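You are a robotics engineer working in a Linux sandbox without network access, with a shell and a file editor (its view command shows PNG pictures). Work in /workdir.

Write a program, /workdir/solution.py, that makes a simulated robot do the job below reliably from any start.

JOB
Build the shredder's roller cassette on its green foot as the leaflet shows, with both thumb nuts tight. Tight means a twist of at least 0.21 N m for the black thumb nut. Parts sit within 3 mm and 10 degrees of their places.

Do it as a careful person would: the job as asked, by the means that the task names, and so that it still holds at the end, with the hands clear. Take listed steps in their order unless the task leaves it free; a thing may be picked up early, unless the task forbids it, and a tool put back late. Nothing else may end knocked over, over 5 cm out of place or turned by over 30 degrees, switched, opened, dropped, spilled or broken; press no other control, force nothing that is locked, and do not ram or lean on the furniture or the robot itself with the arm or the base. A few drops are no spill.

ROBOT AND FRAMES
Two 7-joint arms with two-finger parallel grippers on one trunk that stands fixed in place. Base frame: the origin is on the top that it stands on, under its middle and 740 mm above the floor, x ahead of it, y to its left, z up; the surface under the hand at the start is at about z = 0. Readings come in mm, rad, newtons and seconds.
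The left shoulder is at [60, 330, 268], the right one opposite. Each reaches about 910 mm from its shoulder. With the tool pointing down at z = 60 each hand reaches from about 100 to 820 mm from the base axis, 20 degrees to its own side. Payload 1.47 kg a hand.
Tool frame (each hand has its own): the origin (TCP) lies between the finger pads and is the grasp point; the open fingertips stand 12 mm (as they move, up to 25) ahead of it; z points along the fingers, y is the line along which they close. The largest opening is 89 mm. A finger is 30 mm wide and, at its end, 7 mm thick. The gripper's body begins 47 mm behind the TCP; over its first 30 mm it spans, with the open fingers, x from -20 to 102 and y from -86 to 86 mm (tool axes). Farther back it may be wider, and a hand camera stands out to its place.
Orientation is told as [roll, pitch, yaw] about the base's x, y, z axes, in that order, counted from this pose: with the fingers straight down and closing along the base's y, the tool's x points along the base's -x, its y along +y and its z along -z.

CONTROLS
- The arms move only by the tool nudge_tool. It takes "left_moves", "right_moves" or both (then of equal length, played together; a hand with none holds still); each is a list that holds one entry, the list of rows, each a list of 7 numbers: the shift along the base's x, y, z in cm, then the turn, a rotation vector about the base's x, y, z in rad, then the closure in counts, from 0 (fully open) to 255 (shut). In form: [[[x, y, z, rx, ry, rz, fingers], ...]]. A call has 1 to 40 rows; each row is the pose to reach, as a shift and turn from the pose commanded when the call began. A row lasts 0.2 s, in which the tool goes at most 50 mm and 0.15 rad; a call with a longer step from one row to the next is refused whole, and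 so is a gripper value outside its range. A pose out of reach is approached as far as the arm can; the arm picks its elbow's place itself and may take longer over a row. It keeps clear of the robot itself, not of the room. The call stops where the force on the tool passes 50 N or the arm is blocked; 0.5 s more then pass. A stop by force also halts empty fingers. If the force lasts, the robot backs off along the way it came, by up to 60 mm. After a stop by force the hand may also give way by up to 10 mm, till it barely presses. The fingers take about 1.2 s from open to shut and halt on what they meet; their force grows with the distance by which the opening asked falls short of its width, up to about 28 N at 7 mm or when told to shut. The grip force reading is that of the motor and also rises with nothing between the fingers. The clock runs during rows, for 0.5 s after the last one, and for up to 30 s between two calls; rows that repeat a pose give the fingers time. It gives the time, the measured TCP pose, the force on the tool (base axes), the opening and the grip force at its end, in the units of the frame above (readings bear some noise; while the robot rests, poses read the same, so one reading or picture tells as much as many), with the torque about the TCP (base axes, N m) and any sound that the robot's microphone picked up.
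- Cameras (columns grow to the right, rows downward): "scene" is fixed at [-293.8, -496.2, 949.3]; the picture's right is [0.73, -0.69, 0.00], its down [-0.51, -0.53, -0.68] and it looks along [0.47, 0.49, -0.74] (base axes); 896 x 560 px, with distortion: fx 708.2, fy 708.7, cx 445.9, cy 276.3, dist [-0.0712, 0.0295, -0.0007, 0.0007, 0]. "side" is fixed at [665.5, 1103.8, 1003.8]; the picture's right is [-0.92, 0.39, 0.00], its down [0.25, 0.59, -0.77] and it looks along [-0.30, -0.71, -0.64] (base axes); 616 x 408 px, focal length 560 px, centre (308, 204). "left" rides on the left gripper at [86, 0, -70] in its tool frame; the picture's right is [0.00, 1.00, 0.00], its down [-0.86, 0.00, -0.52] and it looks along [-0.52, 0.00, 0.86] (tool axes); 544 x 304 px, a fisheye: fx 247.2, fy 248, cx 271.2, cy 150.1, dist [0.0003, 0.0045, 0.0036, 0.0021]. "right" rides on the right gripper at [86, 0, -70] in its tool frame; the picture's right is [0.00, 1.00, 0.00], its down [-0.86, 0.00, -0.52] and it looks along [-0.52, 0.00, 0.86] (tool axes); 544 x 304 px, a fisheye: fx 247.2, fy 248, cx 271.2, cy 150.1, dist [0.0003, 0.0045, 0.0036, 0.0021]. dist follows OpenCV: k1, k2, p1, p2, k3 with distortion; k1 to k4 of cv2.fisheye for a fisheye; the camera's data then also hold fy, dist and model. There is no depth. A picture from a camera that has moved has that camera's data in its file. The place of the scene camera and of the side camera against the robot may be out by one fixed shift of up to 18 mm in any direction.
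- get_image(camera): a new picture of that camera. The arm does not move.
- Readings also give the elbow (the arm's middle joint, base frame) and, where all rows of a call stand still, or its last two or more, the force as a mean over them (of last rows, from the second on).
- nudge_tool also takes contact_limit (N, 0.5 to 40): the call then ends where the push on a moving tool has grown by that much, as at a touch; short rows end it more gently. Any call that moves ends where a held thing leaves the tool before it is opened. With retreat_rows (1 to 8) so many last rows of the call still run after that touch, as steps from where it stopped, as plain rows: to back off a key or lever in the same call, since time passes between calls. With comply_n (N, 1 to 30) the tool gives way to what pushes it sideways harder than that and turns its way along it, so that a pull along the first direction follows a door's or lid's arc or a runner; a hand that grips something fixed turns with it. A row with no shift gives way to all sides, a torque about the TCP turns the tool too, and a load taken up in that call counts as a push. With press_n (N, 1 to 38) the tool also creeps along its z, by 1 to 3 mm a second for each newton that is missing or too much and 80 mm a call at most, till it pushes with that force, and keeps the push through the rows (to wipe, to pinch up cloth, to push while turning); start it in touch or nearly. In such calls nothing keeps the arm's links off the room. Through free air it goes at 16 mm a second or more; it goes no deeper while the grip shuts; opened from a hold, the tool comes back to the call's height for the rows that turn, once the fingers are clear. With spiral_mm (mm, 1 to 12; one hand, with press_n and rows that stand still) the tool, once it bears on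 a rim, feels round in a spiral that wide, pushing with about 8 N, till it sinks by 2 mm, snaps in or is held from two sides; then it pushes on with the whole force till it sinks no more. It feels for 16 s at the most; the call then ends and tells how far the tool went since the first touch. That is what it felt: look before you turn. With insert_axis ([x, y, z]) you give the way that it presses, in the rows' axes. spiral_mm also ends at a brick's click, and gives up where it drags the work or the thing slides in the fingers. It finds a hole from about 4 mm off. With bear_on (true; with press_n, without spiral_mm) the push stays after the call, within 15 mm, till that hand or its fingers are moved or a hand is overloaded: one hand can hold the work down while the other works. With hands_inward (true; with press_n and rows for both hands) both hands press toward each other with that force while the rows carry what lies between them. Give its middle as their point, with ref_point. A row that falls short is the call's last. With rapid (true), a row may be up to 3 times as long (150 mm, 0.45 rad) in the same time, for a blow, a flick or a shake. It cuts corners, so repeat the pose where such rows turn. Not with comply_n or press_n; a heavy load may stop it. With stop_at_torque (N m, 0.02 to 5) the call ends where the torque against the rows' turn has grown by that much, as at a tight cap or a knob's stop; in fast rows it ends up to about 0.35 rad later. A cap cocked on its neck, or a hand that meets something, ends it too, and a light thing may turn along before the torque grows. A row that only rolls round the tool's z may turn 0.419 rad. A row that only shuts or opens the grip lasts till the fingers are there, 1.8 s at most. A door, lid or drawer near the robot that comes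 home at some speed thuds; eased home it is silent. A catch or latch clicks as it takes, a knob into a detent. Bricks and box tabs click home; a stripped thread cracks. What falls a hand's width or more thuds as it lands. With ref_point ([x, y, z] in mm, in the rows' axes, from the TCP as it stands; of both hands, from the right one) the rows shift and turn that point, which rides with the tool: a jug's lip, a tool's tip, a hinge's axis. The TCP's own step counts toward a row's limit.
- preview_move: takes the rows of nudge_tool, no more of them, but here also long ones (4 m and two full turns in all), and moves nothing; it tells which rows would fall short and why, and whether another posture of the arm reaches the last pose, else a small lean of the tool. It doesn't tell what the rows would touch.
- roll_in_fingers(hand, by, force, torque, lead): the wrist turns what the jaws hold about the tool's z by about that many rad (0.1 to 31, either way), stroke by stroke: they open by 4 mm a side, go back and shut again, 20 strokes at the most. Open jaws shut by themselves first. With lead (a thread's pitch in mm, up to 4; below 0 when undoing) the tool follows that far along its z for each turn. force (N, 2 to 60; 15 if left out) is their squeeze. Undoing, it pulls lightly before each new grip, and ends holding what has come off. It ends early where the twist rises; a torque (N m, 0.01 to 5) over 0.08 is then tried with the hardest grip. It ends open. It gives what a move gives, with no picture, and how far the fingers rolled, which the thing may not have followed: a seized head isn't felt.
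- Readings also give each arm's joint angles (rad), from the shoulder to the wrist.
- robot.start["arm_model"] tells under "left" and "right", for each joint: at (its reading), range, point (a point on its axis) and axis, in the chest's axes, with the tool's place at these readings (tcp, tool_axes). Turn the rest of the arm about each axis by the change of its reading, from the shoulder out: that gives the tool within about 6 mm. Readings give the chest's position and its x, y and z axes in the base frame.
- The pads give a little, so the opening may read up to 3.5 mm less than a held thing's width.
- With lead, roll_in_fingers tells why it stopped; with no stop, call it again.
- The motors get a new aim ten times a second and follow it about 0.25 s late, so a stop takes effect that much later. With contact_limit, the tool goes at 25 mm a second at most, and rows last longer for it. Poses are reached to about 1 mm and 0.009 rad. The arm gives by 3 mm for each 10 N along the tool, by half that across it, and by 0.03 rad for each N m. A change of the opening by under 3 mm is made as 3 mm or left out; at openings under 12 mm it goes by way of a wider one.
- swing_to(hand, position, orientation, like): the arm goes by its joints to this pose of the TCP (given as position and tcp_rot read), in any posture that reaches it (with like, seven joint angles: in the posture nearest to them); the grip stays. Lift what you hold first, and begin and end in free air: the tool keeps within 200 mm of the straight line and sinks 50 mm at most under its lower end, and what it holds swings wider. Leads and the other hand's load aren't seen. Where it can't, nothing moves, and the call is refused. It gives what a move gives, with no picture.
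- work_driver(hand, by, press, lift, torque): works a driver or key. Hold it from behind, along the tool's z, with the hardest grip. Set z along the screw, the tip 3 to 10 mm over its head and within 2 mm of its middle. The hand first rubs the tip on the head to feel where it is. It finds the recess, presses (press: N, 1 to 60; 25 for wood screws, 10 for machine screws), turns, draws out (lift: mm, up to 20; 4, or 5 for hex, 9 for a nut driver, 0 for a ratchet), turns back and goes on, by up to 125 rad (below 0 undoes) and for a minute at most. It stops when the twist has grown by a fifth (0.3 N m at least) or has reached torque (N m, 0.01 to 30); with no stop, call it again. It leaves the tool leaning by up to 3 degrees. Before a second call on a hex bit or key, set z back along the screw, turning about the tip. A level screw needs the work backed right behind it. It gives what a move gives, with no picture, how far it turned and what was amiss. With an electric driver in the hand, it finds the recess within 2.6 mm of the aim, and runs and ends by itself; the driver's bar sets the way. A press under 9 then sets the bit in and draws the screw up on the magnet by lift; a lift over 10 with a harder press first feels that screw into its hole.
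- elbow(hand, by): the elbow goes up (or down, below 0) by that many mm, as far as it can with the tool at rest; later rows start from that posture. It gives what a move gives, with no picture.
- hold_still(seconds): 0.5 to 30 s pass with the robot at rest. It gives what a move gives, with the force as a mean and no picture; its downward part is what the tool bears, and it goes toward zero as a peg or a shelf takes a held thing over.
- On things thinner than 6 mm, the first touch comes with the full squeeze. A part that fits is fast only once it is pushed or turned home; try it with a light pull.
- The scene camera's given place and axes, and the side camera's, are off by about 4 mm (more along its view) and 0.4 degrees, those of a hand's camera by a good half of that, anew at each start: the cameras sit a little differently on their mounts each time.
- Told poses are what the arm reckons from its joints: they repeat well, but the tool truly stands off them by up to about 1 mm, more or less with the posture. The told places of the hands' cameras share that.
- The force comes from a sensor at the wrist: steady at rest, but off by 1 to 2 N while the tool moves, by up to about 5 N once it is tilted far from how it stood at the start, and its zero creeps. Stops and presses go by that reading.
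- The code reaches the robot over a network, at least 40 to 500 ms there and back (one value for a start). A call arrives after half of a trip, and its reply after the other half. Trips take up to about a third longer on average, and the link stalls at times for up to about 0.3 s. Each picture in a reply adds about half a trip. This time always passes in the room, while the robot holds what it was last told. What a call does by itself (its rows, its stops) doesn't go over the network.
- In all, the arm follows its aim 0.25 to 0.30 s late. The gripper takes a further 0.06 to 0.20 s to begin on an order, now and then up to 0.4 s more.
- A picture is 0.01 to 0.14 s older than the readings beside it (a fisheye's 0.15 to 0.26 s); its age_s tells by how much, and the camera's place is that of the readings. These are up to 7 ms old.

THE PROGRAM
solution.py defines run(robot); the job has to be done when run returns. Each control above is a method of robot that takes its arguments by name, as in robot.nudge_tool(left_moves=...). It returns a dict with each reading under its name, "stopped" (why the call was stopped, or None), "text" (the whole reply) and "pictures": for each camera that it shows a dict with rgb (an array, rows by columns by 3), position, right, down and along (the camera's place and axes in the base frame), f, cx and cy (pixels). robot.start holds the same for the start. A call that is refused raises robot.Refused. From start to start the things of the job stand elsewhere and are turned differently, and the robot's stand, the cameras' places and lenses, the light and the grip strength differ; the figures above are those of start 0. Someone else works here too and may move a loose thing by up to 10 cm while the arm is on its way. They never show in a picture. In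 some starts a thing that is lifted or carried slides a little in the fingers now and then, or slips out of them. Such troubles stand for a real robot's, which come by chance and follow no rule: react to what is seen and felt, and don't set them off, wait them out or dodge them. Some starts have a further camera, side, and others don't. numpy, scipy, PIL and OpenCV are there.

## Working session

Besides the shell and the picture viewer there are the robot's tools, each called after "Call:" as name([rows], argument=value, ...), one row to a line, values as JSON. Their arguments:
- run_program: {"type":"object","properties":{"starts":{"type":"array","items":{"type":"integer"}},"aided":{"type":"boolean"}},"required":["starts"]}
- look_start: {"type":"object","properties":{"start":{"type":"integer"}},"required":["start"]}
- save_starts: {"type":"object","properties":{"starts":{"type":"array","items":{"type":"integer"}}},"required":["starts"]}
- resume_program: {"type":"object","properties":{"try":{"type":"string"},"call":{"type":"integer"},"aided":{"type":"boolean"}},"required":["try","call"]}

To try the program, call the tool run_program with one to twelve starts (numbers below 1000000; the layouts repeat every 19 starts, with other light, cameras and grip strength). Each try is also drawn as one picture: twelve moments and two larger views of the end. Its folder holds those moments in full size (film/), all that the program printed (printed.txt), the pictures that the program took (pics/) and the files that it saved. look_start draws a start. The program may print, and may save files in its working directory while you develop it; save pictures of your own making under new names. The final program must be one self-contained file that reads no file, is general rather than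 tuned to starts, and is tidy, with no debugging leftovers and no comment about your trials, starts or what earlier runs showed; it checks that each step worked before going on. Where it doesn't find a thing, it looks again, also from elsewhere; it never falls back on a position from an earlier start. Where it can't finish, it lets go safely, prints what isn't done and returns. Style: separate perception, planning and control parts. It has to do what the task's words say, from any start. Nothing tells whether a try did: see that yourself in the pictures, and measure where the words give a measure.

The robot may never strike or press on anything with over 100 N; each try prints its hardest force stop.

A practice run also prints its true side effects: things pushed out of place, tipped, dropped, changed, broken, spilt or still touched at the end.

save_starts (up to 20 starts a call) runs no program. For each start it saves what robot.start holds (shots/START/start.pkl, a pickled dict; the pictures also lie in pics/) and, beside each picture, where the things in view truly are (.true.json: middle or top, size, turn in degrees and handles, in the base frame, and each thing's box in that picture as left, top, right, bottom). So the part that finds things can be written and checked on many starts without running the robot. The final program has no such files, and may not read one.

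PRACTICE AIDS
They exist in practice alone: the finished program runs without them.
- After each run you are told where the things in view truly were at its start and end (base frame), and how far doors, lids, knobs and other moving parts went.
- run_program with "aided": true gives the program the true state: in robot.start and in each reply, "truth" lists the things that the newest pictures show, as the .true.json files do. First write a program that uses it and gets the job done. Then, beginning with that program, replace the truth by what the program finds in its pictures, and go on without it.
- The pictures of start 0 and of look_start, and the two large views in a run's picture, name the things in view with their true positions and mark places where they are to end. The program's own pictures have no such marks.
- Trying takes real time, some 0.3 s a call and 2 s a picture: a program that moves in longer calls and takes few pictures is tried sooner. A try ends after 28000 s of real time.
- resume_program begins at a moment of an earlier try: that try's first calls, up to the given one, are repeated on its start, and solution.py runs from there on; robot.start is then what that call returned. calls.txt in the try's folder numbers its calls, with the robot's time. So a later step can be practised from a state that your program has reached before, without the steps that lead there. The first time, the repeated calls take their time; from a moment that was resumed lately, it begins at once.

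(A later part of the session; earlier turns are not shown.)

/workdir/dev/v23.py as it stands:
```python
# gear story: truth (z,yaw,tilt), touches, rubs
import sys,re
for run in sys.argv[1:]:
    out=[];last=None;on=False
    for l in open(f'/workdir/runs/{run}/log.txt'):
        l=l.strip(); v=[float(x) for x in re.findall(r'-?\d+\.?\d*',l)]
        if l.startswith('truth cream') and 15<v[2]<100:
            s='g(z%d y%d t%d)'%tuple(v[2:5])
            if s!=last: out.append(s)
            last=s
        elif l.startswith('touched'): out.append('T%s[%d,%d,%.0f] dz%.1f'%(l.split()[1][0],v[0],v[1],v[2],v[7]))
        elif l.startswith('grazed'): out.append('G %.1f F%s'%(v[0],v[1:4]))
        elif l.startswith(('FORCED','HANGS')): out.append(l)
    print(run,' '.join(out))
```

Call:
run_program(starts=[9,2,3,12,7,11], aided=true)

```text
start 9: the program ran to its end; ended at 209 s after 115 calls; force stops 0; side effects: none; picture: runs/038_start9/film.png
truly, at the start (base frame, mm): cream gear middle [424.0, 57.0, 6.0], turned 40.0 degrees; cream gear middle [408.0, 169.0, 6.0], turned -82.0 degrees; black gear cover middle [247.0, -298.0, 4.0], turned -46.0 degrees; ribbed steel ring middle [187.0, 122.0, 6.0], turned 114.0 degrees; blue spacer middle [424.0, -42.0, 6.0], turned -99.0 degrees; ribbed steel ring middle [406.0, 434.0, 6.0], turned 98.0 degrees; blue spacer middle [447.0, -373.0, 6.0], turned 28.0 degrees; ribbed steel ring middle [488.0, 145.0, 6.0], turned -109.0 degrees; blue spacer middle [185.0, -161.0, 6.0], turned -123.0 degrees; ribbed steel ring middle [199.0, 293.0, 6.0], turned 37.0 degrees; blue spacer middle [488.0, -43.0, 6.0], turned -7.0 degrees; ribbed steel ring middle [501.0, 311.0, 6.0], turned 29.0 degrees;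 blue spacer middle [390.0, -350.0, 6.0], turned 134.0 degrees; green end plate middle [565.0, -227.0, 5.0], turned -55.0 degrees; bronze bush middle [345.0, 269.0, 9.0], turned -175.0 degrees; bronze bush middle [227.0, 218.0, 9.0], turned -38.0 degrees
truly, at the end (base frame, mm): cream gear middle [330.0, 72.0, 24.0], turned 91.0 degrees; cream gear middle [330.0, 28.0, 24.0], turned -139.0 degrees; black gear cover middle [247.0, -298.0, 4.0], turned -46.0 degrees; ribbed steel ring middle [187.0, 122.0, 6.0], turned 114.0 degrees; blue spacer middle [424.0, -42.0, 6.0], turned -99.0 degrees; ribbed steel ring middle [406.0, 434.0, 6.0], turned 98.0 degrees; blue spacer middle [447.0, -373.0, 6.0], turned 28.0 degrees; ribbed steel ring middle [488.0, 145.0, 6.0], turned -109.0 degrees; blue spacer middle [185.0, -161.0, 6.0], turned -123.0 degrees; ribbed steel ring middle [199.0, 293.0, 6.0], turned 37.0 degrees; blue spacer middle [488.0, -43.0, 6.0], turned -7.0 degrees; ribbed steel ring middle [501.0, 311.0, 6.0], turned 29.0 degrees; blue spacer middle [390.0, -350.0, 6.0], turned 134.0 degrees; green end plate middle [565.0, -227.0, 5.0], turned -55.0 degrees; bronze bush middle [345.0, 269.0, 9.0], turned -175.0 degrees; bronze bush middle [227.0, 218.0, 9.0], turned -38.0 degrees
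The cassette is built and both thumb nuts are tight.
sim 209 s, real 176 s, cpu 22 s, 115 calls, 31 pics

start 2: the program ran to its end; ended at 229 s after 124 calls; force stops 0; side effects: none; picture: runs/038_start2/film.png
truly, at the start (base frame, mm): cream gear middle [215.0, 315.0, 6.0], turned 169.0 degrees; cream gear middle [192.0, 532.0, 6.0], turned -143.0 degrees; black gear cover middle [120.0, -93.0, 4.0], turned -91.0 degrees; ribbed steel ring middle [104.0, 484.0, 6.0], turned 30.0 degrees; blue spacer middle [228.0, -161.0, 6.0], turned -35.0 degrees; ribbed steel ring middle [348.0, 302.0, 6.0], turned 157.0 degrees; blue spacer middle [399.0, 64.0, 6.0], turned 70.0 degrees; ribbed steel ring middle [401.0, 499.0, 6.0], turned -55.0 degrees; blue spacer middle [233.0, -352.0, 6.0], turned 145.0 degrees; ribbed steel ring middle [394.0, 412.0, 6.0], turned 90.0 degrees; blue spacer middle [276.0, -106.0, 6.0], turned 168.0 degrees; ribbed steel ring middle [197.0, 161.0, 6.0], turned 45.0 degrees; blue spacer middle [510.0, -163.0, 6.0], turned -90.0 degrees; green end plate middle [377.0, -162.0, 5.0], turned -87.0 degrees; bronze bush middle [248.0, -19.0, 9.0], turned 105.0 degrees; bronze bush middle [203.0, -13.0, 9.0], turned 71.0 degrees
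truly, at the end (base frame, mm): cream gear middle [280.0, 78.0, 24.0], turned 161.0 degrees; cream gear middle [280.0, 122.0, 24.0], turned 149.0 degrees; black gear cover middle [120.0, -93.0, 4.0], turned -91.0 degrees; ribbed steel ring middle [104.0, 484.0, 6.0], turned 30.0 degrees; blue spacer middle [228.0, -161.0, 6.0], turned -35.0 degrees; ribbed steel ring middle [348.0, 302.0, 6.0], turned 157.0 degrees; blue spacer middle [399.0, 64.0, 6.0], turned 70.0 degrees; ribbed steel ring middle [401.0, 499.0, 6.0], turned -55.0 degrees; blue spacer middle [233.0, -352.0, 6.0], turned 145.0 degrees; ribbed steel ring middle [394.0, 412.0, 6.0], turned 90.0 degrees; blue spacer middle [276.0, -106.0, 6.0], turned 168.0 degrees; ribbed steel ring middle [197.0, 161.0, 6.0], turned 45.0 degrees; blue spacer middle [510.0, -163.0, 6.0], turned -90.0 degrees; green end plate middle [377.0, -162.0, 5.0], turned -87.0 degrees; bronze bush middle [248.0, -19.0, 9.0], turned 105.0 degrees; bronze bush middle [203.0, -13.0, 9.0], turned 71.0 degrees
The cassette is built and both thumb nuts are tight.
sim 229 s, real 190 s, cpu 20 s, 124 calls, 31 pics

start 3: the program ran to its end; ended at 276 s after 160 calls; force stops 0; side effects: none; picture: runs/038_start3/film.png
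truly, at the start (base frame, mm): cream gear middle [241.0, 199.0, 6.0], turned -145.0 degrees; cream gear middle [296.0, 406.0, 6.0], turned 98.0 degrees; black gear cover middle [359.0, -282.0, 4.0], turned -101.0 degrees; ribbed steel ring middle [286.0, 486.0, 6.0], turned -93.0 degrees; blue spacer middle [102.0, -208.0, 6.0], turned 49.0 degrees; ribbed steel ring middle [418.0, 227.0, 6.0], turned 43.0 degrees; blue spacer middle [162.0, -107.0, 6.0], turned 89.0 degrees; ribbed steel ring middle [99.0, 193.0, 6.0], turned -136.0 degrees; blue spacer middle [391.0, -133.0, 6.0], turned 28.0 degrees; ribbed steel ring middle [448.0, 396.0, 6.0], turned -78.0 degrees; blue spacer middle [163.0, 42.0, 6.0], turned -80.0 degrees; ribbed steel ring middle [607.0, 295.0, 6.0], turned -102.0 degrees; blue spacer middle [425.0, -18.0, 6.0], turned -156.0 degrees; green end plate middle [511.0, -323.0, 5.0], turned -96.0 degrees; bronze bush middle [192.0, 303.0, 9.0], turned 106.0 degrees; bronze bush middle [478.0, 19.0, 9.0], turned -37.0 degrees
truly, at the end (base frame, mm): cream gear middle [330.0, 28.0, 24.0], turned -142.0 degrees; cream gear middle [330.0, 72.0, 24.0], turned 90.0 degrees; black gear cover middle [359.0, -282.0, 4.0], turned -101.0 degrees; ribbed steel ring middle [286.0, 486.0, 6.0], turned -93.0 degrees; blue spacer middle [102.0, -208.0, 6.0], turned 49.0 degrees; ribbed steel ring middle [418.0, 227.0, 6.0], turned 43.0 degrees; blue spacer middle [162.0, -107.0, 6.0], turned 89.0 degrees; ribbed steel ring middle [99.0, 193.0, 6.0], turned -136.0 degrees; blue spacer middle [391.0, -133.0, 6.0], turned 28.0 degrees; ribbed steel ring middle [448.0, 396.0, 6.0], turned -78.0 degrees; blue spacer middle [163.0, 42.0, 6.0], turned -80.0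 degrees; ribbed steel ring middle [607.0, 295.0, 6.0], turned -102.0 degrees; blue spacer middle [425.0, -18.0, 6.0], turned -156.0 degrees; green end plate middle [511.0, -323.0, 5.0], turned -96.0 degrees; bronze bush middle [192.0, 303.0, 9.0], turned 106.0 degrees; bronze bush middle [478.0, 19.0, 9.0], turned -37.0 degrees
The cassette is built and both thumb nuts are tight.
sim 276 s, real 225 s, cpu 22 s, 160 calls, 41 pics

start 12: the program ran to its end; ended at 291 s after 166 calls; force stops 0; side effects: none; picture: runs/038_start12/film.png
truly, at the start (base frame, mm): cream gear middle [498.0, 121.0, 6.0], turned -84.0 degrees; cream gear middle [251.0, 391.0, 6.0], turned 151.0 degrees; black gear cover middle [137.0, -132.0, 4.0], turned -103.0 degrees; ribbed steel ring middle [404.0, 423.0, 6.0], turned -82.0 degrees; blue spacer middle [227.0, -1.0, 6.0], turned 167.0 degrees; ribbed steel ring middle [94.0, 228.0, 6.0], turned 54.0 degrees; blue spacer middle [261.0, -257.0, 6.0], turned -159.0 degrees; ribbed steel ring middle [556.0, 410.0, 6.0], turned -81.0 degrees; blue spacer middle [368.0, -384.0, 6.0], turned -158.0 degrees; ribbed steel ring middle [234.0, 247.0, 6.0], turned 104.0 degrees; blue spacer middle [288.0, -314.0, 6.0], turned 138.0 degrees; ribbed steel ring middle [417.0, 270.0, 6.0], turned 125.0 degrees; blue spacer middle [401.0, -216.0, 6.0], turned 63.0 degrees; green end plate middle [457.0, -83.0, 5.0], turned 61.0 degrees; bronze bush middle [422.0, 102.0, 9.0], turned 30.0 degrees; bronze bush middle [302.0, -111.0, 9.0], turned 90.0 degrees
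truly, at the end (base frame, mm): cream gear middle [330.0, 72.0, 24.0], turned -30.0 degrees; cream gear middle [330.0, 28.0, 24.0], turned 103.0 degrees; black gear cover middle [137.0, -132.0, 4.0], turned -103.0 degrees; ribbed steel ring middle [404.0, 423.0, 6.0], turned -82.0 degrees; blue spacer middle [227.0, -1.0, 6.0], turned 167.0 degrees; ribbed steel ring middle [94.0, 228.0, 6.0], turned 54.0 degrees; blue spacer middle [261.0, -257.0, 6.0], turned -159.0 degrees; ribbed steel ring middle [556.0, 410.0, 6.0], turned -81.0 degrees; blue spacer middle [368.0, -384.0, 6.0], turned -158.0 degrees; ribbed steel ring middle [234.0, 247.0, 6.0], turned 104.0 degrees; blue spacer middle [288.0, -314.0, 6.0], turned 138.0 degrees; ribbed steel ring middle [417.0, 270.0, 6.0], turned 125.0 degrees; blue spacer middle [401.0, -216.0, 6.0], turned 63.0 degrees; green end plate middle [457.0, -83.0, 5.0], turned 61.0 degrees; bronze bush middle [422.0, 102.0, 9.0], turned 30.0 degrees; bronze bush middle [302.0, -111.0, 9.0], turned 90.0 degrees
The cassette is built and both thumb nuts are tight.
sim 290 s, real 230 s, cpu 22 s, 166 calls, 41 pics

start 7: the program ran to its end; ended at 198 s after 104 calls; force stops 0; side effects: none; picture: runs/038_start7/film.png
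truly, at the start (base frame, mm): cream gear middle [447.0, 406.0, 6.0], turned 132.0 degrees; cream gear middle [652.0, 267.0, 6.0], turned 133.0 degrees; black gear cover middle [11.0, 174.0, 4.0], turned 141.0 degrees; ribbed steel ring middle [488.0, 582.0, 6.0], turned 61.0 degrees; blue spacer middle [56.0, -101.0, 6.0], turned -13.0 degrees; ribbed steel ring middle [312.0, 534.0, 6.0], turned -35.0 degrees; blue spacer middle [218.0, 295.0, 6.0], turned 121.0 degrees; ribbed steel ring middle [610.0, 395.0, 6.0], turned 94.0 degrees; blue spacer middle [158.0, 166.0, 6.0], turned -92.0 degrees; ribbed steel ring middle [642.0, 553.0, 6.0], turned -98.0 degrees; blue spacer middle [200.0, 119.0, 6.0], turned -63.0 degrees; ribbed steel ring middle [283.0, 351.0, 6.0], turned 160.0 degrees; blue spacer middle [131.0, -2.0, 6.0], turned 134.0 degrees; green end plate middle [240.0, -176.0, 5.0], turned -44.0 degrees; bronze bush middle [559.0, 442.0, 9.0], turned 121.0 degrees; bronze bush middle [371.0, 387.0, 9.0], turned 166.0 degrees
truly, at the end (base frame, mm): cream gear middle [355.0, 242.0, 24.0], turned 44.0 degrees; cream gear middle [324.0, 211.0, 24.0], turned 55.0 degrees; black gear cover middle [11.0, 174.0, 4.0], turned 141.0 degrees; ribbed steel ring middle [488.0, 582.0, 6.0], turned 61.0 degrees; blue spacer middle [56.0, -101.0, 6.0], turned -13.0 degrees; ribbed steel ring middle [312.0, 534.0, 6.0], turned -35.0 degrees; blue spacer middle [218.0, 295.0, 6.0], turned 121.0 degrees; ribbed steel ring middle [610.0, 395.0, 6.0], turned 94.0 degrees; blue spacer middle [158.0, 166.0, 6.0], turned -92.0 degrees; ribbed steel ring middle [642.0, 553.0, 6.0], turned -98.0 degrees; blue spacer middle [200.0, 119.0, 6.0], turned -63.0 degrees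; ribbed steel ring middle [283.0, 351.0, 6.0], turned 160.0 degrees; blue spacer middle [131.0, -2.0, 6.0], turned 134.0 degrees; green end plate middle [240.0, -176.0, 5.0], turned -44.0 degrees; bronze bush middle [559.0, 442.0, 9.0], turned 121.0 degrees; bronze bush middle [371.0, 387.0, 9.0], turned 166.0 degrees
The cassette is built and both thumb nuts are tight.
sim 198 s, real 165 s, cpu 19 s, 104 calls, 26 pics

start 11: the program ran to its end; ended at 224 s after 120 calls; force stops 0; side effects: none; picture: runs/038_start11/film.png
truly, at the start (base frame, mm): cream gear middle [271.0, -39.0, 6.0], turned 114.0 degrees; cream gear middle [135.0, -163.0, 6.0], turned 34.0 degrees; black gear cover middle [175.0, -514.0, 4.0], turned 28.0 degrees; ribbed steel ring middle [139.0, -5.0, 6.0], turned 100.0 degrees; blue spacer middle [487.0, -200.0, 6.0], turned -95.0 degrees; ribbed steel ring middle [456.0, -347.0, 6.0], turned -172.0 degrees; blue spacer middle [179.0, -267.0, 6.0], turned 87.0 degrees; ribbed steel ring middle [235.0, 66.0, 6.0], turned 78.0 degrees; blue spacer middle [336.0, -616.0, 6.0], turned -77.0 degrees; ribbed steel ring middle [367.0, 69.0, 6.0], turned -13.0 degrees; blue spacer middle [280.0, -678.0, 6.0], turned 103.0 degrees; ribbed steel ring middle [612.0, 40.0, 6.0], turned -172.0 degrees; blue spacer middle [167.0, -347.0, 6.0], turned 34.0 degrees; green end plate middle [459.0, -592.0, 5.0], turned -108.0 degrees; bronze bush middle [334.0, -505.0, 9.0], turned -150.0 degrees; bronze bush middle [442.0, -38.0, 9.0], turned 74.0 degrees
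truly, at the end (base frame, mm): cream gear middle [330.0, -228.0, 24.0], turned 92.0 degrees; cream gear middle [330.0, -272.0, 24.0], turned 40.0 degrees; black gear cover middle [175.0, -514.0, 4.0], turned 28.0 degrees; ribbed steel ring middle [139.0, -5.0, 6.0], turned 100.0 degrees; blue spacer middle [487.0, -200.0, 6.0], turned -95.0 degrees; ribbed steel ring middle [456.0, -347.0, 6.0], turned -172.0 degrees; blue spacer middle [179.0, -267.0, 6.0], turned 87.0 degrees; ribbed steel ring middle [235.0, 66.0, 6.0], turned 78.0 degrees; blue spacer middle [336.0, -616.0, 6.0], turned -77.0 degrees; ribbed steel ring middle [367.0, 69.0, 6.0], turned -13.0 degrees; blue spacer middle [280.0, -678.0, 6.0], turned 103.0 degrees; ribbed steel ring middle [612.0, 40.0, 6.0], turned -172.0 degrees; blue spacer middle [167.0, -347.0, 6.0], turned 34.0 degrees; green end plate middle [459.0, -592.0, 5.0], turned -108.0 degrees; bronze bush middle [334.0, -505.0, 9.0], turned -150.0 degrees; bronze bush middle [442.0, -38.0, 9.0], turned 74.0 degrees
The cassette is built and both thumb nuts are tight.
sim 223 s, real 185 s, cpu 19 s, 120 calls, 30 pics
```

```bash
cd /workdir; ls; ls runs | tail -20; wc -l src/*.py
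```

```text
dev
pics
runs
shots
solution.py
src
src_v1
src_v2
src_v3
start0
tmp
035_start7
035_start9
036_start11
036_start12
036_start14
036_start2
036_start3
036_start9
037_start11
037_start12
037_start14
037_start2
037_start3
037_start9
038_start11
038_start12
038_start2
038_start3
038_start7
038_start9
  172 src/0_head.py
  142 src/1_picture.py
  163 src/2_fit.py
  328 src/3_find.py
  294 src/4_plan.py
  208 src/5_control.py
  476 src/6_job.py
 1783 total
```

```bash
cd /workdir/dev; python3 v23.py 038_start{9,2,3,12,7,11} 2>&1 | cut -c1-220 | head -150
```

```text
038_start9 g(z24 y90 t0) Tr[293,102,45] dz0.3 G 14.3 F[0.0, 1.9, 0.1] FORCED -1 g(z24 y94 t0) g(z24 y-139 t0)
038_start2 g(z24 y151 t0) Tl[243,152,45] dz0.2 G 14.0 F[-2.8, 2.5, 2.0] FORCED -1 g(z24 y150 t0) g(z24 y161 t0)
038_start3 g(z24 y90 t0) Tl[367,102,45] dz0.5 G 13.8 F[0.7, 2.1, 0.3] FORCED 1 g(z24 y87 t0) g(z35 y-140 t3) HANGS 11.07 Tl[367,102,45] dz-0.1 G 13.3 F[0.6, 2.2, 0.1] HANGS 11.12 Tl[293,102,45] dz0.2 G 12.3 F[-2.1, 2.2, 
038_start12 g(z24 y-31 t0) Tl[292,102,45] dz0.1 G 13.1 F[0.0, 1.5, 0.1] FORCED -1 g(z24 y-25 t0) g(z35 y100 t3) HANGS 11.06 Tl[367,102,45] dz-0.2 G 13.2 F[0.6, 1.7, 0.3] g(z24 y103 t0)
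038_start7 g(z24 y44 t0) Tl[403,237,45] dz0.4 G 13.7 F[0.8, 1.2, 0.2] FORCED 1 g(z24 y43 t0) g(z24 y55 t0)
038_start11 g(z24 y90 t0) Tr[292,-199,45] dz0.0 G 12.1 F[-1.4, 2.1, 0.2] FORCED -1 g(z24 y92 t0) g(z24 y40 t0)
```

```bash
cd /workdir; cat src/0_head.py src/1_picture.py src/2_fit.py
```

```text
"""Builds the shredder's roller cassette on its green foot, as the leaflet shows.

The file has four parts: perception (pictures to poses), planning (poses to grasps and
paths), control (the arms) and the job, which strings them together. Units are mm, rad and N.
"""
import copy
from collections import namedtuple
from contextlib import contextmanager
from dataclasses import dataclass
from functools import cache, cached_property, partial
from itertools import chain, islice, product

import cv2
import numpy as np
from scipy import ndimage
from scipy.spatial.transform import Rotation

deg = np.radians

# ------------------------------------------------------------------ the parts and the leaflet

# Colours are flags: a middling grey counts both as bright and as black.
UNSEEN, WOOD, BRIGHT, BLACK, BLUE, GREEN, BRONZE, OTHER = 0, 1, 2, 4, 8, 16, 32, 64

# width is the size across the jaws; a kind with a length is a flat bar along its own y, with
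# bores for the shafts and holes for the posts; below its waist a kind has only a narrower neck.
Kind = namedtuple("Kind", "name colour width height bore waist neck length hole hexagon", defaults=(0, 0, 0, 0, False))
GEAR = Kind("gear", BRIGHT, 48.4, 12, 12.9, hexagon=True)
RING = Kind("ring", BRIGHT, 55, 11, 13.5, hexagon=True)
SPACER = Kind("spacer", BLUE, 29.3, 11, 14.9)
BUSH = Kind("bush", BRONZE, 23.4, 18, 10.7, waist=9, neck=16)
NUT = Kind("thumb nut", BLACK, 28.5, 17.7, 9.4, waist=7, neck=17)
COVER = Kind("gear cover", BLACK, 54, 8, 16, length=180, hole=15)
PLATE = Kind("end plate", GREEN, 50, 10, 16.5, length=180, hole=9.5)
FOOT = Kind("foot", GREEN, 78.8, 18, 0, length=188.8)
DISCS, BARS = (GEAR, RING, SPACER, BUSH, NUT), (COVER, PLATE)

# The foot's frame: x runs away from the label, y to the left as seen from the label's side.
FOOT_HALF = np.array([39.4, 94.4])
FOOT_TOP = 18
SHAFT_Y, SHAFT_TOP = 22, 117.5
POST_Y, POST_TOP = 75, 121
HEXAGON_TOP = 95
PINS = [(SHAFT_Y, 4.9, SHAFT_TOP), (POST_Y, 3.9, POST_TOP)]

# A seat: where along the foot a part goes, the height of its underside, and its turn there.
Seat = namedtuple("Seat", "kind y z turn")


def leaflet():
    """The seats in the order of the leaflet's steps."""
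    flats = {SHAFT_Y: deg(30), -SHAFT_Y: deg(40)}
    seats = [Seat(GEAR, y, FOOT_TOP, flats[y]) for y in (SHAFT_Y, -SHAFT_Y)]
    seats.append(Seat(COVER, 0, 31, 0))
    for layer in range(5):
        y, z = SHAFT_Y * (-1) ** layer, 39 + RING.height * layer
        seats += [Seat(RING, y, z, flats[y]), Seat(SPACER, -y, z, 0)]
    seats.append(Seat(PLATE, 0, 96, 0))
    seats += [Seat(BUSH, y, 97, 0) for y in (SHAFT_Y, -SHAFT_Y)]
    return seats + [Seat(NUT, y, 106, 0) for y in (POST_Y, -POST_Y)]


# ------------------------------------------------------------------ the robot and its ways

BASES = {"left": (60.0, 330.0), "right": (60.0, -330.0)}
FULL_OPENING = 88.7
SHOULDER_Z, WRIST_LENGTH = 268, 247
USUAL_JOINTS = (-0.4, 0, 2, 0, 1.5, 0)
TOOL_DOWN = np.diag([-1.0, 1.0, -1.0])
MOUNT_DOUBT = np.array([5, 5, 5, 1, 1, 1])
# The gripper's body and its camera: from and to along the tool's x, half-width, start behind the TCP.
HAND_BLOCKS = [(-22, 22, 52, 47), (-40, 40, 52, 65), (-58, -30, 18, 75), (20, 112, 25, 62), (100, 130, 25, 90),
               (-50, 50, 50, 170)]
# The middles of balls that cover the hand, and how far they keep from those of the other arm.
HAND_BALLS = np.array([(0, 35, -25), (0, -35, -25), (75, 0, -85), (0, 0, -90), (0, 0, -170), (0, 0, -250)])
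ARMS_APART = 155

# An upright body: its middle, yaw and half-sizes, the radius that rounds it off, and its top.
Body = namedtuple("Body", "x y yaw half_x half_y rounding top")
STAND = [Body(*base, 0, 0, 0, 68, 330) for base in BASES.values()] + [
    Body(0, 0, 0, 0, 0, 50, 125), Body(-15, 0, 0, 90, 28, 0, 125), Body(-100, 0, 0, 100, 0, 30, np.inf)]

STEP, TURN_STEP = 44, 0.135     # the most that a row shifts and turns the hand
CARRY_Z = 165                   # the TCP's height at which the fingers pass over the pins
OVER_PARTS = 32                 # the height at which a load passes over the loose parts
LOWEST_OVER_PINS = 77           # the TCP's height at which the gripper's body still clears them
TALL = 290                      # nothing that stands on the bench is taken to be taller
HOVER = 62                      # how far before its grasp the hand looks at a part
TOUCH = 8                       # the push that counts as meeting something
SEATED = 3.5                    # a part seen no higher than this above its seat sits on it
PLAIN = 0.7                     # the share of a part's edges that one picture has to bear out for that
STROKE = 4.8                    # one turn of the wrist on a nut
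TILT_RANGE = (-0.6, 0.9)        # how far the hand can tilt with its fingertips on the bench
ASTRIDE = 24                    # the opening at which the fingers pass on both sides of a post
TIGHT = 0.21                    # N m

# ------------------------------------------------------------------ geometry

# A pose of a hand: the TCP, the yaw, and the tilt about the closing line (camera up is positive).
Pose = namedtuple("Pose", "x y z yaw tilt")
# A place of a thing: x, y and z of its underside, its yaw, and its lean about the base's x and y.
X, Y, Z, YAW, LEAN_X, LEAN_Y = np.eye(6)


def wrap(angle, period=2 * np.pi):
    return (angle + period / 2) % period - period / 2


def heading(angle):
    return np.stack([np.cos(angle), np.sin(angle)], -1)


def apart(first, second, axes=2):
    return np.linalg.norm(np.subtract(first[:axes], second[:axes]))


def tool_axes(pose):
    return TOOL_DOWN @ Rotation.from_euler("yz", [pose[4], pose[3]]).as_matrix().T


def from_tool(points, pose):
    return points @ tool_axes(pose) + pose[:3]


def to_tool(points, pose):
    return (points - pose[:3]) @ tool_axes(pose).T


def box_distance(points, box):
    """The level distance from points to a box given by its middle, yaw and half-sizes."""
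    local = (points - np.array(box[:2])) @ heading(box[2] + np.array([0, np.pi / 2])).T
    return np.linalg.norm(np.maximum(abs(local) - box[3:5], 0), axis=-1)


def turn_of(places):
    places = np.asarray(places, float)
    return (Rotation.from_rotvec(places[..., [4, 5, 3]] * (1, 1, 0))
            * Rotation.from_rotvec(places[..., [4, 5, 3]] * (0, 0, 1))).as_matrix()


def blocks_of(kind, place):
    """Points on the edges of the one or two convex blocks that make up a thing at this place."""
    plan = heading(deg(np.arange(0, 360, 15)))
    if kind.length:
        plan = plan / abs(plan).max(1, keepdims=True) * (1, kind.length / kind.width)
    sizes = [(kind.width, kind.waist, kind.height), (kind.neck, 0, kind.waist)][:1 + bool(kind.waist)]
    blocks = [[(*point * width / 2, z) for z in ends for point in plan] for width, *ends in sizes]
    return np.array(blocks) @ turn_of(place).T + place[:3]


def body_of(kind, place):
    points = np.vstack(blocks_of(kind, place))
    size = (kind.width / 2, kind.length / 2, 0) if kind.length else (0, 0, kind.width / 2)
    return Body(*points.mean(0)[:2], place[3], *size, points[:, 2].max())


def seat_place(foot, seat):
    return foot + np.array([*seat.y * heading(foot[3] + np.pi / 2), seat.z, seat.turn, 0, 0])


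def fingertip(opening):
    """How far ahead of the TCP the fingertips stand at this opening."""
    return np.sqrt(55 ** 2 - (opening / 2 - 8.9) ** 2) - 30.04


def finger_outline(opening):
    """Corners (y, z) of one finger and of its linkage in the tool frame, and their half-widths."""
    y, z = opening / 2, fingertip(opening)
    knee = (55.7 + 0.34 * opening, -36 - 0.36 * opening)
    return [([(y, z), (y + 7, z), (y + 7, z - 12), (y, z - 12)], 16),
            ([(y, z - 9), (y + 13, z - 9), (y + 14, z - 50), (y, z - 50)], 16),
            ([(y + 6, z - 36), (y + 24, z - 38), knee, (knee[0], knee[1] - 16), (20, -60)], 13)]
# ================================================================== PERCEPTION

class Picture:
    """A colour picture with the model of its camera, placed in the base frame."""

    def __init__(self, data):
        self.smooth = cv2.GaussianBlur(np.asarray(data["rgb"], np.float32), (0, 0), 0.6)
        self.position = np.array(data["position"], float)
        self.axes = Rotation.from_matrix([data["right"], data["down"], data["along"]]).as_matrix()
        self.focal = np.array([data["f"], data.get("fy", data["f"])])
        self.centre = np.array([data["cx"], data["cy"]])
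        self.fisheye = data.get("model") == "fisheye"
        self.dist = np.array(data.get("dist", [0, 0]), float)
        self.usable = np.pad(np.ones(np.subtract(self.smooth.shape[:2], 6), np.uint8), 3)

    def remounted(self, error):
        """The same picture from a camera shifted (mm) and turned (0.01 rad) in its own axes."""
        other = copy.copy(self)
        other.position = self.position + error[:3] @ self.axes
        other.axes = Rotation.from_rotvec(error[3:] / 100).as_matrix() @ self.axes
        return other

    def project(self, points):
        local = (points - self.position) @ self.axes.T
        side = np.hypot(local[..., 0], local[..., 1]) + 1e-9
        angle = np.arctan2(side, local[..., 2])
        if self.fisheye:
            radius = angle * np.polyval([*self.dist[::-1], 1], angle ** 2)
        else:
            radius = np.tan(np.minimum(angle, 1.0))
            radius = radius * np.polyval([self.dist[1], self.dist[0], 1], radius ** 2)
        return self.centre + self.focal * local[..., :2] * (radius / side)[..., None]

    def sample(self, layer, pixels, method=cv2.INTER_LINEAR):
        """Values of a picture-sized layer at these pixels; zero outside the picture."""
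        grid = pixels.reshape(len(pixels), -1, 2).astype(np.float32)
        return cv2.remap(layer, grid, None, method).reshape(pixels.shape[:-1] + layer.shape[2:])

    def at(self, layer, points):
        return self.sample(layer, self.project(points), cv2.INTER_NEAREST)

    def covered_by(self, points):
        """Per pixel: whether it lies among these points, which stand a few mm apart."""
        pixels = self.project(points).round().astype(int)[:, ::-1]
        layer = np.zeros_like(self.usable)
        layer[tuple(pixels[((pixels >= 0) & (pixels < layer.shape)).all(1)].T)] = 1
        return cv2.dilate(layer, disc(4))

    def hide(self, points):
        """Marks the outline of a convex body as unusable."""
        outline = cv2.convexHull(self.project(points).round().astype(np.int32))
        cv2.fillConvexPoly(self.usable, outline, 0)
        cv2.polylines(self.usable, [outline], True, 0, 3)

    def without(self, bodies):
        """The same picture with these convex bodies hidden."""
        other = copy.copy(self)
        other.usable = self.usable.copy()
        for points in bodies:
            other.hide(points)
        return other

    def hide_hand(self, pose, opening):
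        """Marks the fingers and the dark corners of the lens as unusable."""
        rows, columns = np.indices(self.usable.shape)
        self.usable[np.hypot(columns - self.centre[0], rows - self.centre[1]) > 1.05 * self.focal[0]] = 0
        for corners, half in finger_outline(opening):
            for side in (1, -1):
                body = np.array([(x, side * y, z) for y, z in corners for x in (-half, half)])
                self.hide(from_tool(body, pose))

    @cached_property
    def tones(self):
        """Per pixel: redness, blueness and brightness, as logarithms."""
        red, green, blue = np.log(self.smooth + 4).transpose(2, 0, 1)
        return np.dstack([red - green, blue - green, green])

    def wood_tone(self):
        """The tone of the bench top for this camera, from the stretch in front of the robot."""
        grid = ground_grid((100, -700), (600, 700), 10)
        tones = self.at(self.tones, grid)[self.at(self.usable, grid) > 0]
        return np.median(tones[(tones[:, 0] > 0) & (tones[:, 1] < -0.12) & (tones[:, 2] > 4)], axis=0)

    def sort_colours(self, wood):
        """Gives each pixel its colour, judged against the bench top's tone and its brightness near by."""
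        red, blue, light = (self.tones - wood).transpose(2, 0, 1)
        wooden = (abs(red) < 0.07) & (abs(blue) < 0.11) & (light > -0.9) & (self.usable > 0)
        shade = cv2.blur(light * wooden, (71, 71)) / (cv2.blur(wooden.astype(float), (71, 71)) + 0.02)
        grey, lit = (red < -0.04) & (blue > 0.06), light - shade
        rules = [(UNSEEN, self.usable == 0),
                 (WOOD, wooden),
                 (BRONZE, (red > 0.09) & (blue < -0.12)),
                 (BLUE, (red < -0.24) & (blue > 0.52)),
                 (GREEN, (red < -0.3) & (blue < 0.15)),
                 (BLACK, (lit < -0.9) | grey & (lit < -0.5)),
                 (BLACK | BRIGHT, grey & (lit < -0.15)),
                 (BRIGHT, grey)]
        self.colours = np.select([rule for _, rule in rules], [name for name, _ in rules], OTHER).astype(np.uint8)

    def share(self, colour, points):
        """Which share of the points that the picture shows has this colour; none if it shows few."""
        colours = self.at(self.colours, points)
        seen = colours[colours != UNSEEN]
        return np.mean(seen & colour > 0) if len(seen) > 0.4 * colours.size else 0.0

    def across(self, points, tangents):
        """The pixels of points on edges, and the picture's directions across those edges."""
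        pixels = self.project(points)
        along = self.project(points + 0.1 * tangents) - pixels
        return pixels, along[..., ::-1] * (1, -1) / np.linalg.norm(along, axis=-1, keepdims=True)

    def contrast(self, points, tangents):
        """From 0 to 1: how clearly the colour changes across each of these edge points."""
        pixels, normals = self.across(points, tangents)
        step = self.sample(self.smooth, pixels + 0.8 * normals) - self.sample(self.smooth, pixels - 0.8 * normals)
        step = np.linalg.norm(step, axis=-1) / (np.linalg.norm(self.sample(self.smooth, pixels), axis=-1) + 60)
        return step / (step + 0.12)

    def nearest_edges(self, points, tangents, reach):
        """Where the picture has an edge near each edge point: pixels, normals and whether it has one."""
        pixels, normals = self.across(points, tangents)
        steps = np.arange(-reach - 1, reach + 1.01, 0.25)
        lines = pixels[:, None] + steps[:, None] * normals[:, None]
        profile = self.sample(self.smooth, lines, cv2.INTER_CUBIC)
        slope = np.linalg.norm(profile[:, 4:] - profile[:, :-4], axis=2)
        before, here, after, steps = slope[:, :-2], slope[:, 1:-1], slope[:, 2:], steps[3:-3]
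        merit = here * ((here >= before) & (here > after)) * np.exp(-0.8 * (steps / reach) ** 2)
        best = np.arange(len(pixels)), merit.argmax(1)
        bend = np.minimum(before[best] - 2 * here[best] + after[best], -1e-6)
        offsets = steps[best[1]] + np.clip(0.125 * (before[best] - after[best]) / bend, -0.25, 0.25)
        return pixels + offsets[:, None] * normals, normals, merit[best] > 4


def disc(radius):
    return cv2.getStructuringElement(cv2.MORPH_ELLIPSE, (2 * int(radius) + 1,) * 2)


def ground_grid(low, high, cell, height=0.0):
    x, y = np.meshgrid(np.arange(low[0], high[0], cell), np.arange(low[1], high[1], cell), indexing="ij")
    return np.dstack([x, y, np.full(x.shape, height)])


# ------------------------------------------------------------------ edge models
# An edge model is an array of rows: a point, then the edge's direction there.

def rim(radius, z, y=0.0, angles=None):
    angles = np.linspace(0, 2 * np.pi, int(12 + 1.3 * radius), False) if angles is None else angles
    x, across = heading(angles).T
    return np.c_[radius * x, y + radius * across, z + 0 * x, -across, x, 0 * x]


def border(corners, z, shares):
    """Points along the sides of a polygon whose corners run anticlockwise."""
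    rows = []
    for first, second in zip(corners, np.roll(corners, -1, 0)):
        side = second - first
        rows += [[*(first + share * side), z, *side / np.linalg.norm(side), 0] for share in shares(side)]
    return np.array(rows)


def rectangle(half, z):
    corners = np.array([(1, -1), (1, 1), (-1, 1), (-1, -1)]) * half
    return border(corners, z, lambda side: np.linspace(0.07, 0.93, int(np.linalg.norm(side) / 8)))


def facing(edges, eye):
    """By how much the eye lies outside the upright face below each edge point, as a slope."""
    sight = eye - edges[:, :3]
    return (sight[:, 0] * edges[:, 4] - sight[:, 1] * edges[:, 3]) / np.linalg.norm(sight, axis=1)


def part_edges(kind, eye):
    """The edges of a part as seen from a point in the part's own frame."""
    top, radius = kind.height, kind.width / 2
    if eye[2] < 0:
        return np.vstack([rim(radius, kind.waist), rim(kind.neck / 2, 0), rim(kind.bore / 2, 0)])
    if kind.hexagon:
        corners = kind.bore / np.sqrt(3) * heading(deg(np.arange(30, 390, 60)))
        bore = border(corners, top, lambda side: (0.2, 0.35, 0.5, 0.65, 0.8))
    else:
        bore = rim(kind.bore / 2, top)
    if kind is GEAR:
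        tooth = [(19.3, -0.14), (24.4, -0.03), (24.4, 0.03), (19.3, 0.14)]
        corners = [r * heading(deg(20) * n + angle) for n in range(18) for r, angle in tooth]
        flanks = border(np.array(corners), top, lambda side: [0.5])
        return np.vstack([flanks, bore])
    if kind is RING:
        outline = rim(radius - 0.85, top - 0.35)
        return np.vstack([outline[facing(outline, eye) < 0.45], bore])
    if kind.length:
        outline = rectangle((radius, kind.length / 2), top)
        bore = np.vstack([rim(size / 2, top, side * y) for size, y in ((kind.bore, SHAFT_Y), (kind.hole, POST_Y))
                          for side in (1, -1)])
    else:
        outline = rim(radius, top)
    near = facing(outline, eye) > 0.15
    lower = outline[near] - (0, 0, top - kind.waist, 0, 0, 0)
    return np.vstack([outline[~near] if kind.colour == BLACK else outline, lower, bore])


def foot_edges(eye):
    """The edges of the bare foot, its shafts and its posts as seen from a point in its frame."""
    outline = rectangle(FOOT_HALF, FOOT_TOP)
    slope = facing(outline, eye)
    edges = [outline[(slope < -0.03) | (slope > 0.15)]]
    for y, radius, top in [(side * y, *pin) for y, *pin in PINS for side in (1, -1)]:
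        away = np.array([0, y]) - eye[:2]
        distance, bearing = np.linalg.norm(away), np.arctan2(away[1], away[0])
        if distance > 35:
            edges.append(rim(radius - 0.8, top - 0.7, y, bearing + np.linspace(-0.9, 0.9, 7)))
            for side in heading(bearing + np.array([1, -1]) * (np.pi / 2 + np.arcsin(radius / distance))):
                edges.append([[*(radius * side + (0, y)), z, 0, 0, 1] for z in np.linspace(102, 114, 6)])
    return np.vstack(edges)


def put(edges, places):
    """The points and directions of an edge model in the base frame, for one place or for many."""
    turn = np.swapaxes(turn_of(places), -1, -2)
    return edges[:, :3] @ turn + places[..., None, :3], edges[:, 3:] @ turn


def visible(model, picture, place):
    """Those edges of a model, put at this place, that the picture can show."""
    edges = model((picture.position - place[:3]) @ turn_of(place))
    return edges[picture.at(picture.usable, put(edges, place)[0]) > 0]


# ------------------------------------------------------------------ fitting edge models

def fit_edges(views, size, reaches):
    """Finds the numbers, each of about unit size, with which views() lies on the pictures' edges.

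    views(numbers) lists (picture, points, directions). Also gives the share of points that agree.
    """
    numbers = np.zeros(size)
    for reach in reaches:
        found = [picture.nearest_edges(points, tangents, reach) for picture, points, tangents in views(numbers)]
        pixels, normals, clear = (np.concatenate(column) for column in zip(*found))

        def misses(trial):
            expected = np.vstack([picture.project(points) for picture, points, _ in views(trial)])
            return ((expected - pixels) * normals).sum(1)

        miss = misses(numbers)
        slopes = np.array([misses(numbers + 0.01 * unit) - miss for unit in np.eye(size)]).T / 0.01
        step = np.zeros(size)
        for _ in range(5):
            weighted = slopes.T * clear / (1 + ((miss + slopes @ step) / max(0.4, reach / 5)) ** 2)
            step = -np.linalg.solve(weighted @ slopes + np.eye(size), weighted @ miss + numbers)
        numbers = numbers + step
    return numbers, np.mean(clear & (abs(miss + slopes @ step) < 0.8))


def fit_part(pictures, kind, guess, search, freedom):
    """The place of a part near a guess, and the share of its edges that the pictures bear out.

    search lists the changes of the place that are tried first; freedom lists the ways in which
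    the best of them is then refined, each as large as the doubt along it.
    """
    def views_at(place):
        views = [(picture, visible(partial(part_edges, kind), picture, place)) for picture in pictures]
        return [view for view in views if len(view[1]) >= 12]

    trials = guess + search
    start = trials[np.argmax(sum(picture.contrast(*put(edges, trials)).mean(1) for picture, edges in views_at(guess)))]
    views = views_at(start)
    if not views:
        return guess, 0.0
    numbers, agreement = fit_edges(lambda trial: [(picture, *put(edges, start + trial @ freedom))
                                                  for picture, edges in views], len(freedom), (2.5, 2, 1.5))
    place = start + numbers @ freedom
    return hexagon_turn(pictures[0], kind, place) if kind is RING else place, agreement


def hexagon_turn(picture, kind, place):
    """The place with the yaw at which the dark corners of a part's hexagonal bore stand."""
    angles, flats = deg(np.arange(0, 360, 4)), kind.bore / 2
    rims = np.array([put(rim(flats * size, kind.height, angles=angles), place)[0] for size in (1, 1.05, 1.1, 1.15)])
    light = picture.sample(picture.tones[..., 2], picture.project(rims)).mean(0)
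    return place + YAW * np.angle(light @ np.exp(6j * angles)) / 6


def lattice(*axes):
    """All sums of steps along several ways; each axis is a way and its list of steps."""
    sums = np.zeros((1, 6))
    for way, steps in axes:
        sums = (sums[:, None] + np.outer(steps, way)).reshape(-1, 6)
    return sums


def calibrate(pictures, foot):
    """The foot's place and the error of a hand camera's mount, from views at several yaws."""
    mount, freedom = np.zeros(6), np.array([10 * X, 10 * Y, 0.1 * YAW])
    for reaches in ((8, 6, 5, 4), (3, 2, 2, 1.5)):
        models = [visible(foot_edges, picture.remounted(mount), foot) for picture in pictures]

        def views(trial):
            return [(picture.remounted(mount + trial[3:] * MOUNT_DOUBT), *put(edges, foot + trial[:3] @ freedom))
                    for picture, edges in zip(pictures, models)]

        numbers, agreement = fit_edges(views, 9, reaches)
        foot, mount = foot + numbers[:3] @ freedom, mount + numbers[3:] * MOUNT_DOUBT
    return foot, mount, agreement
```

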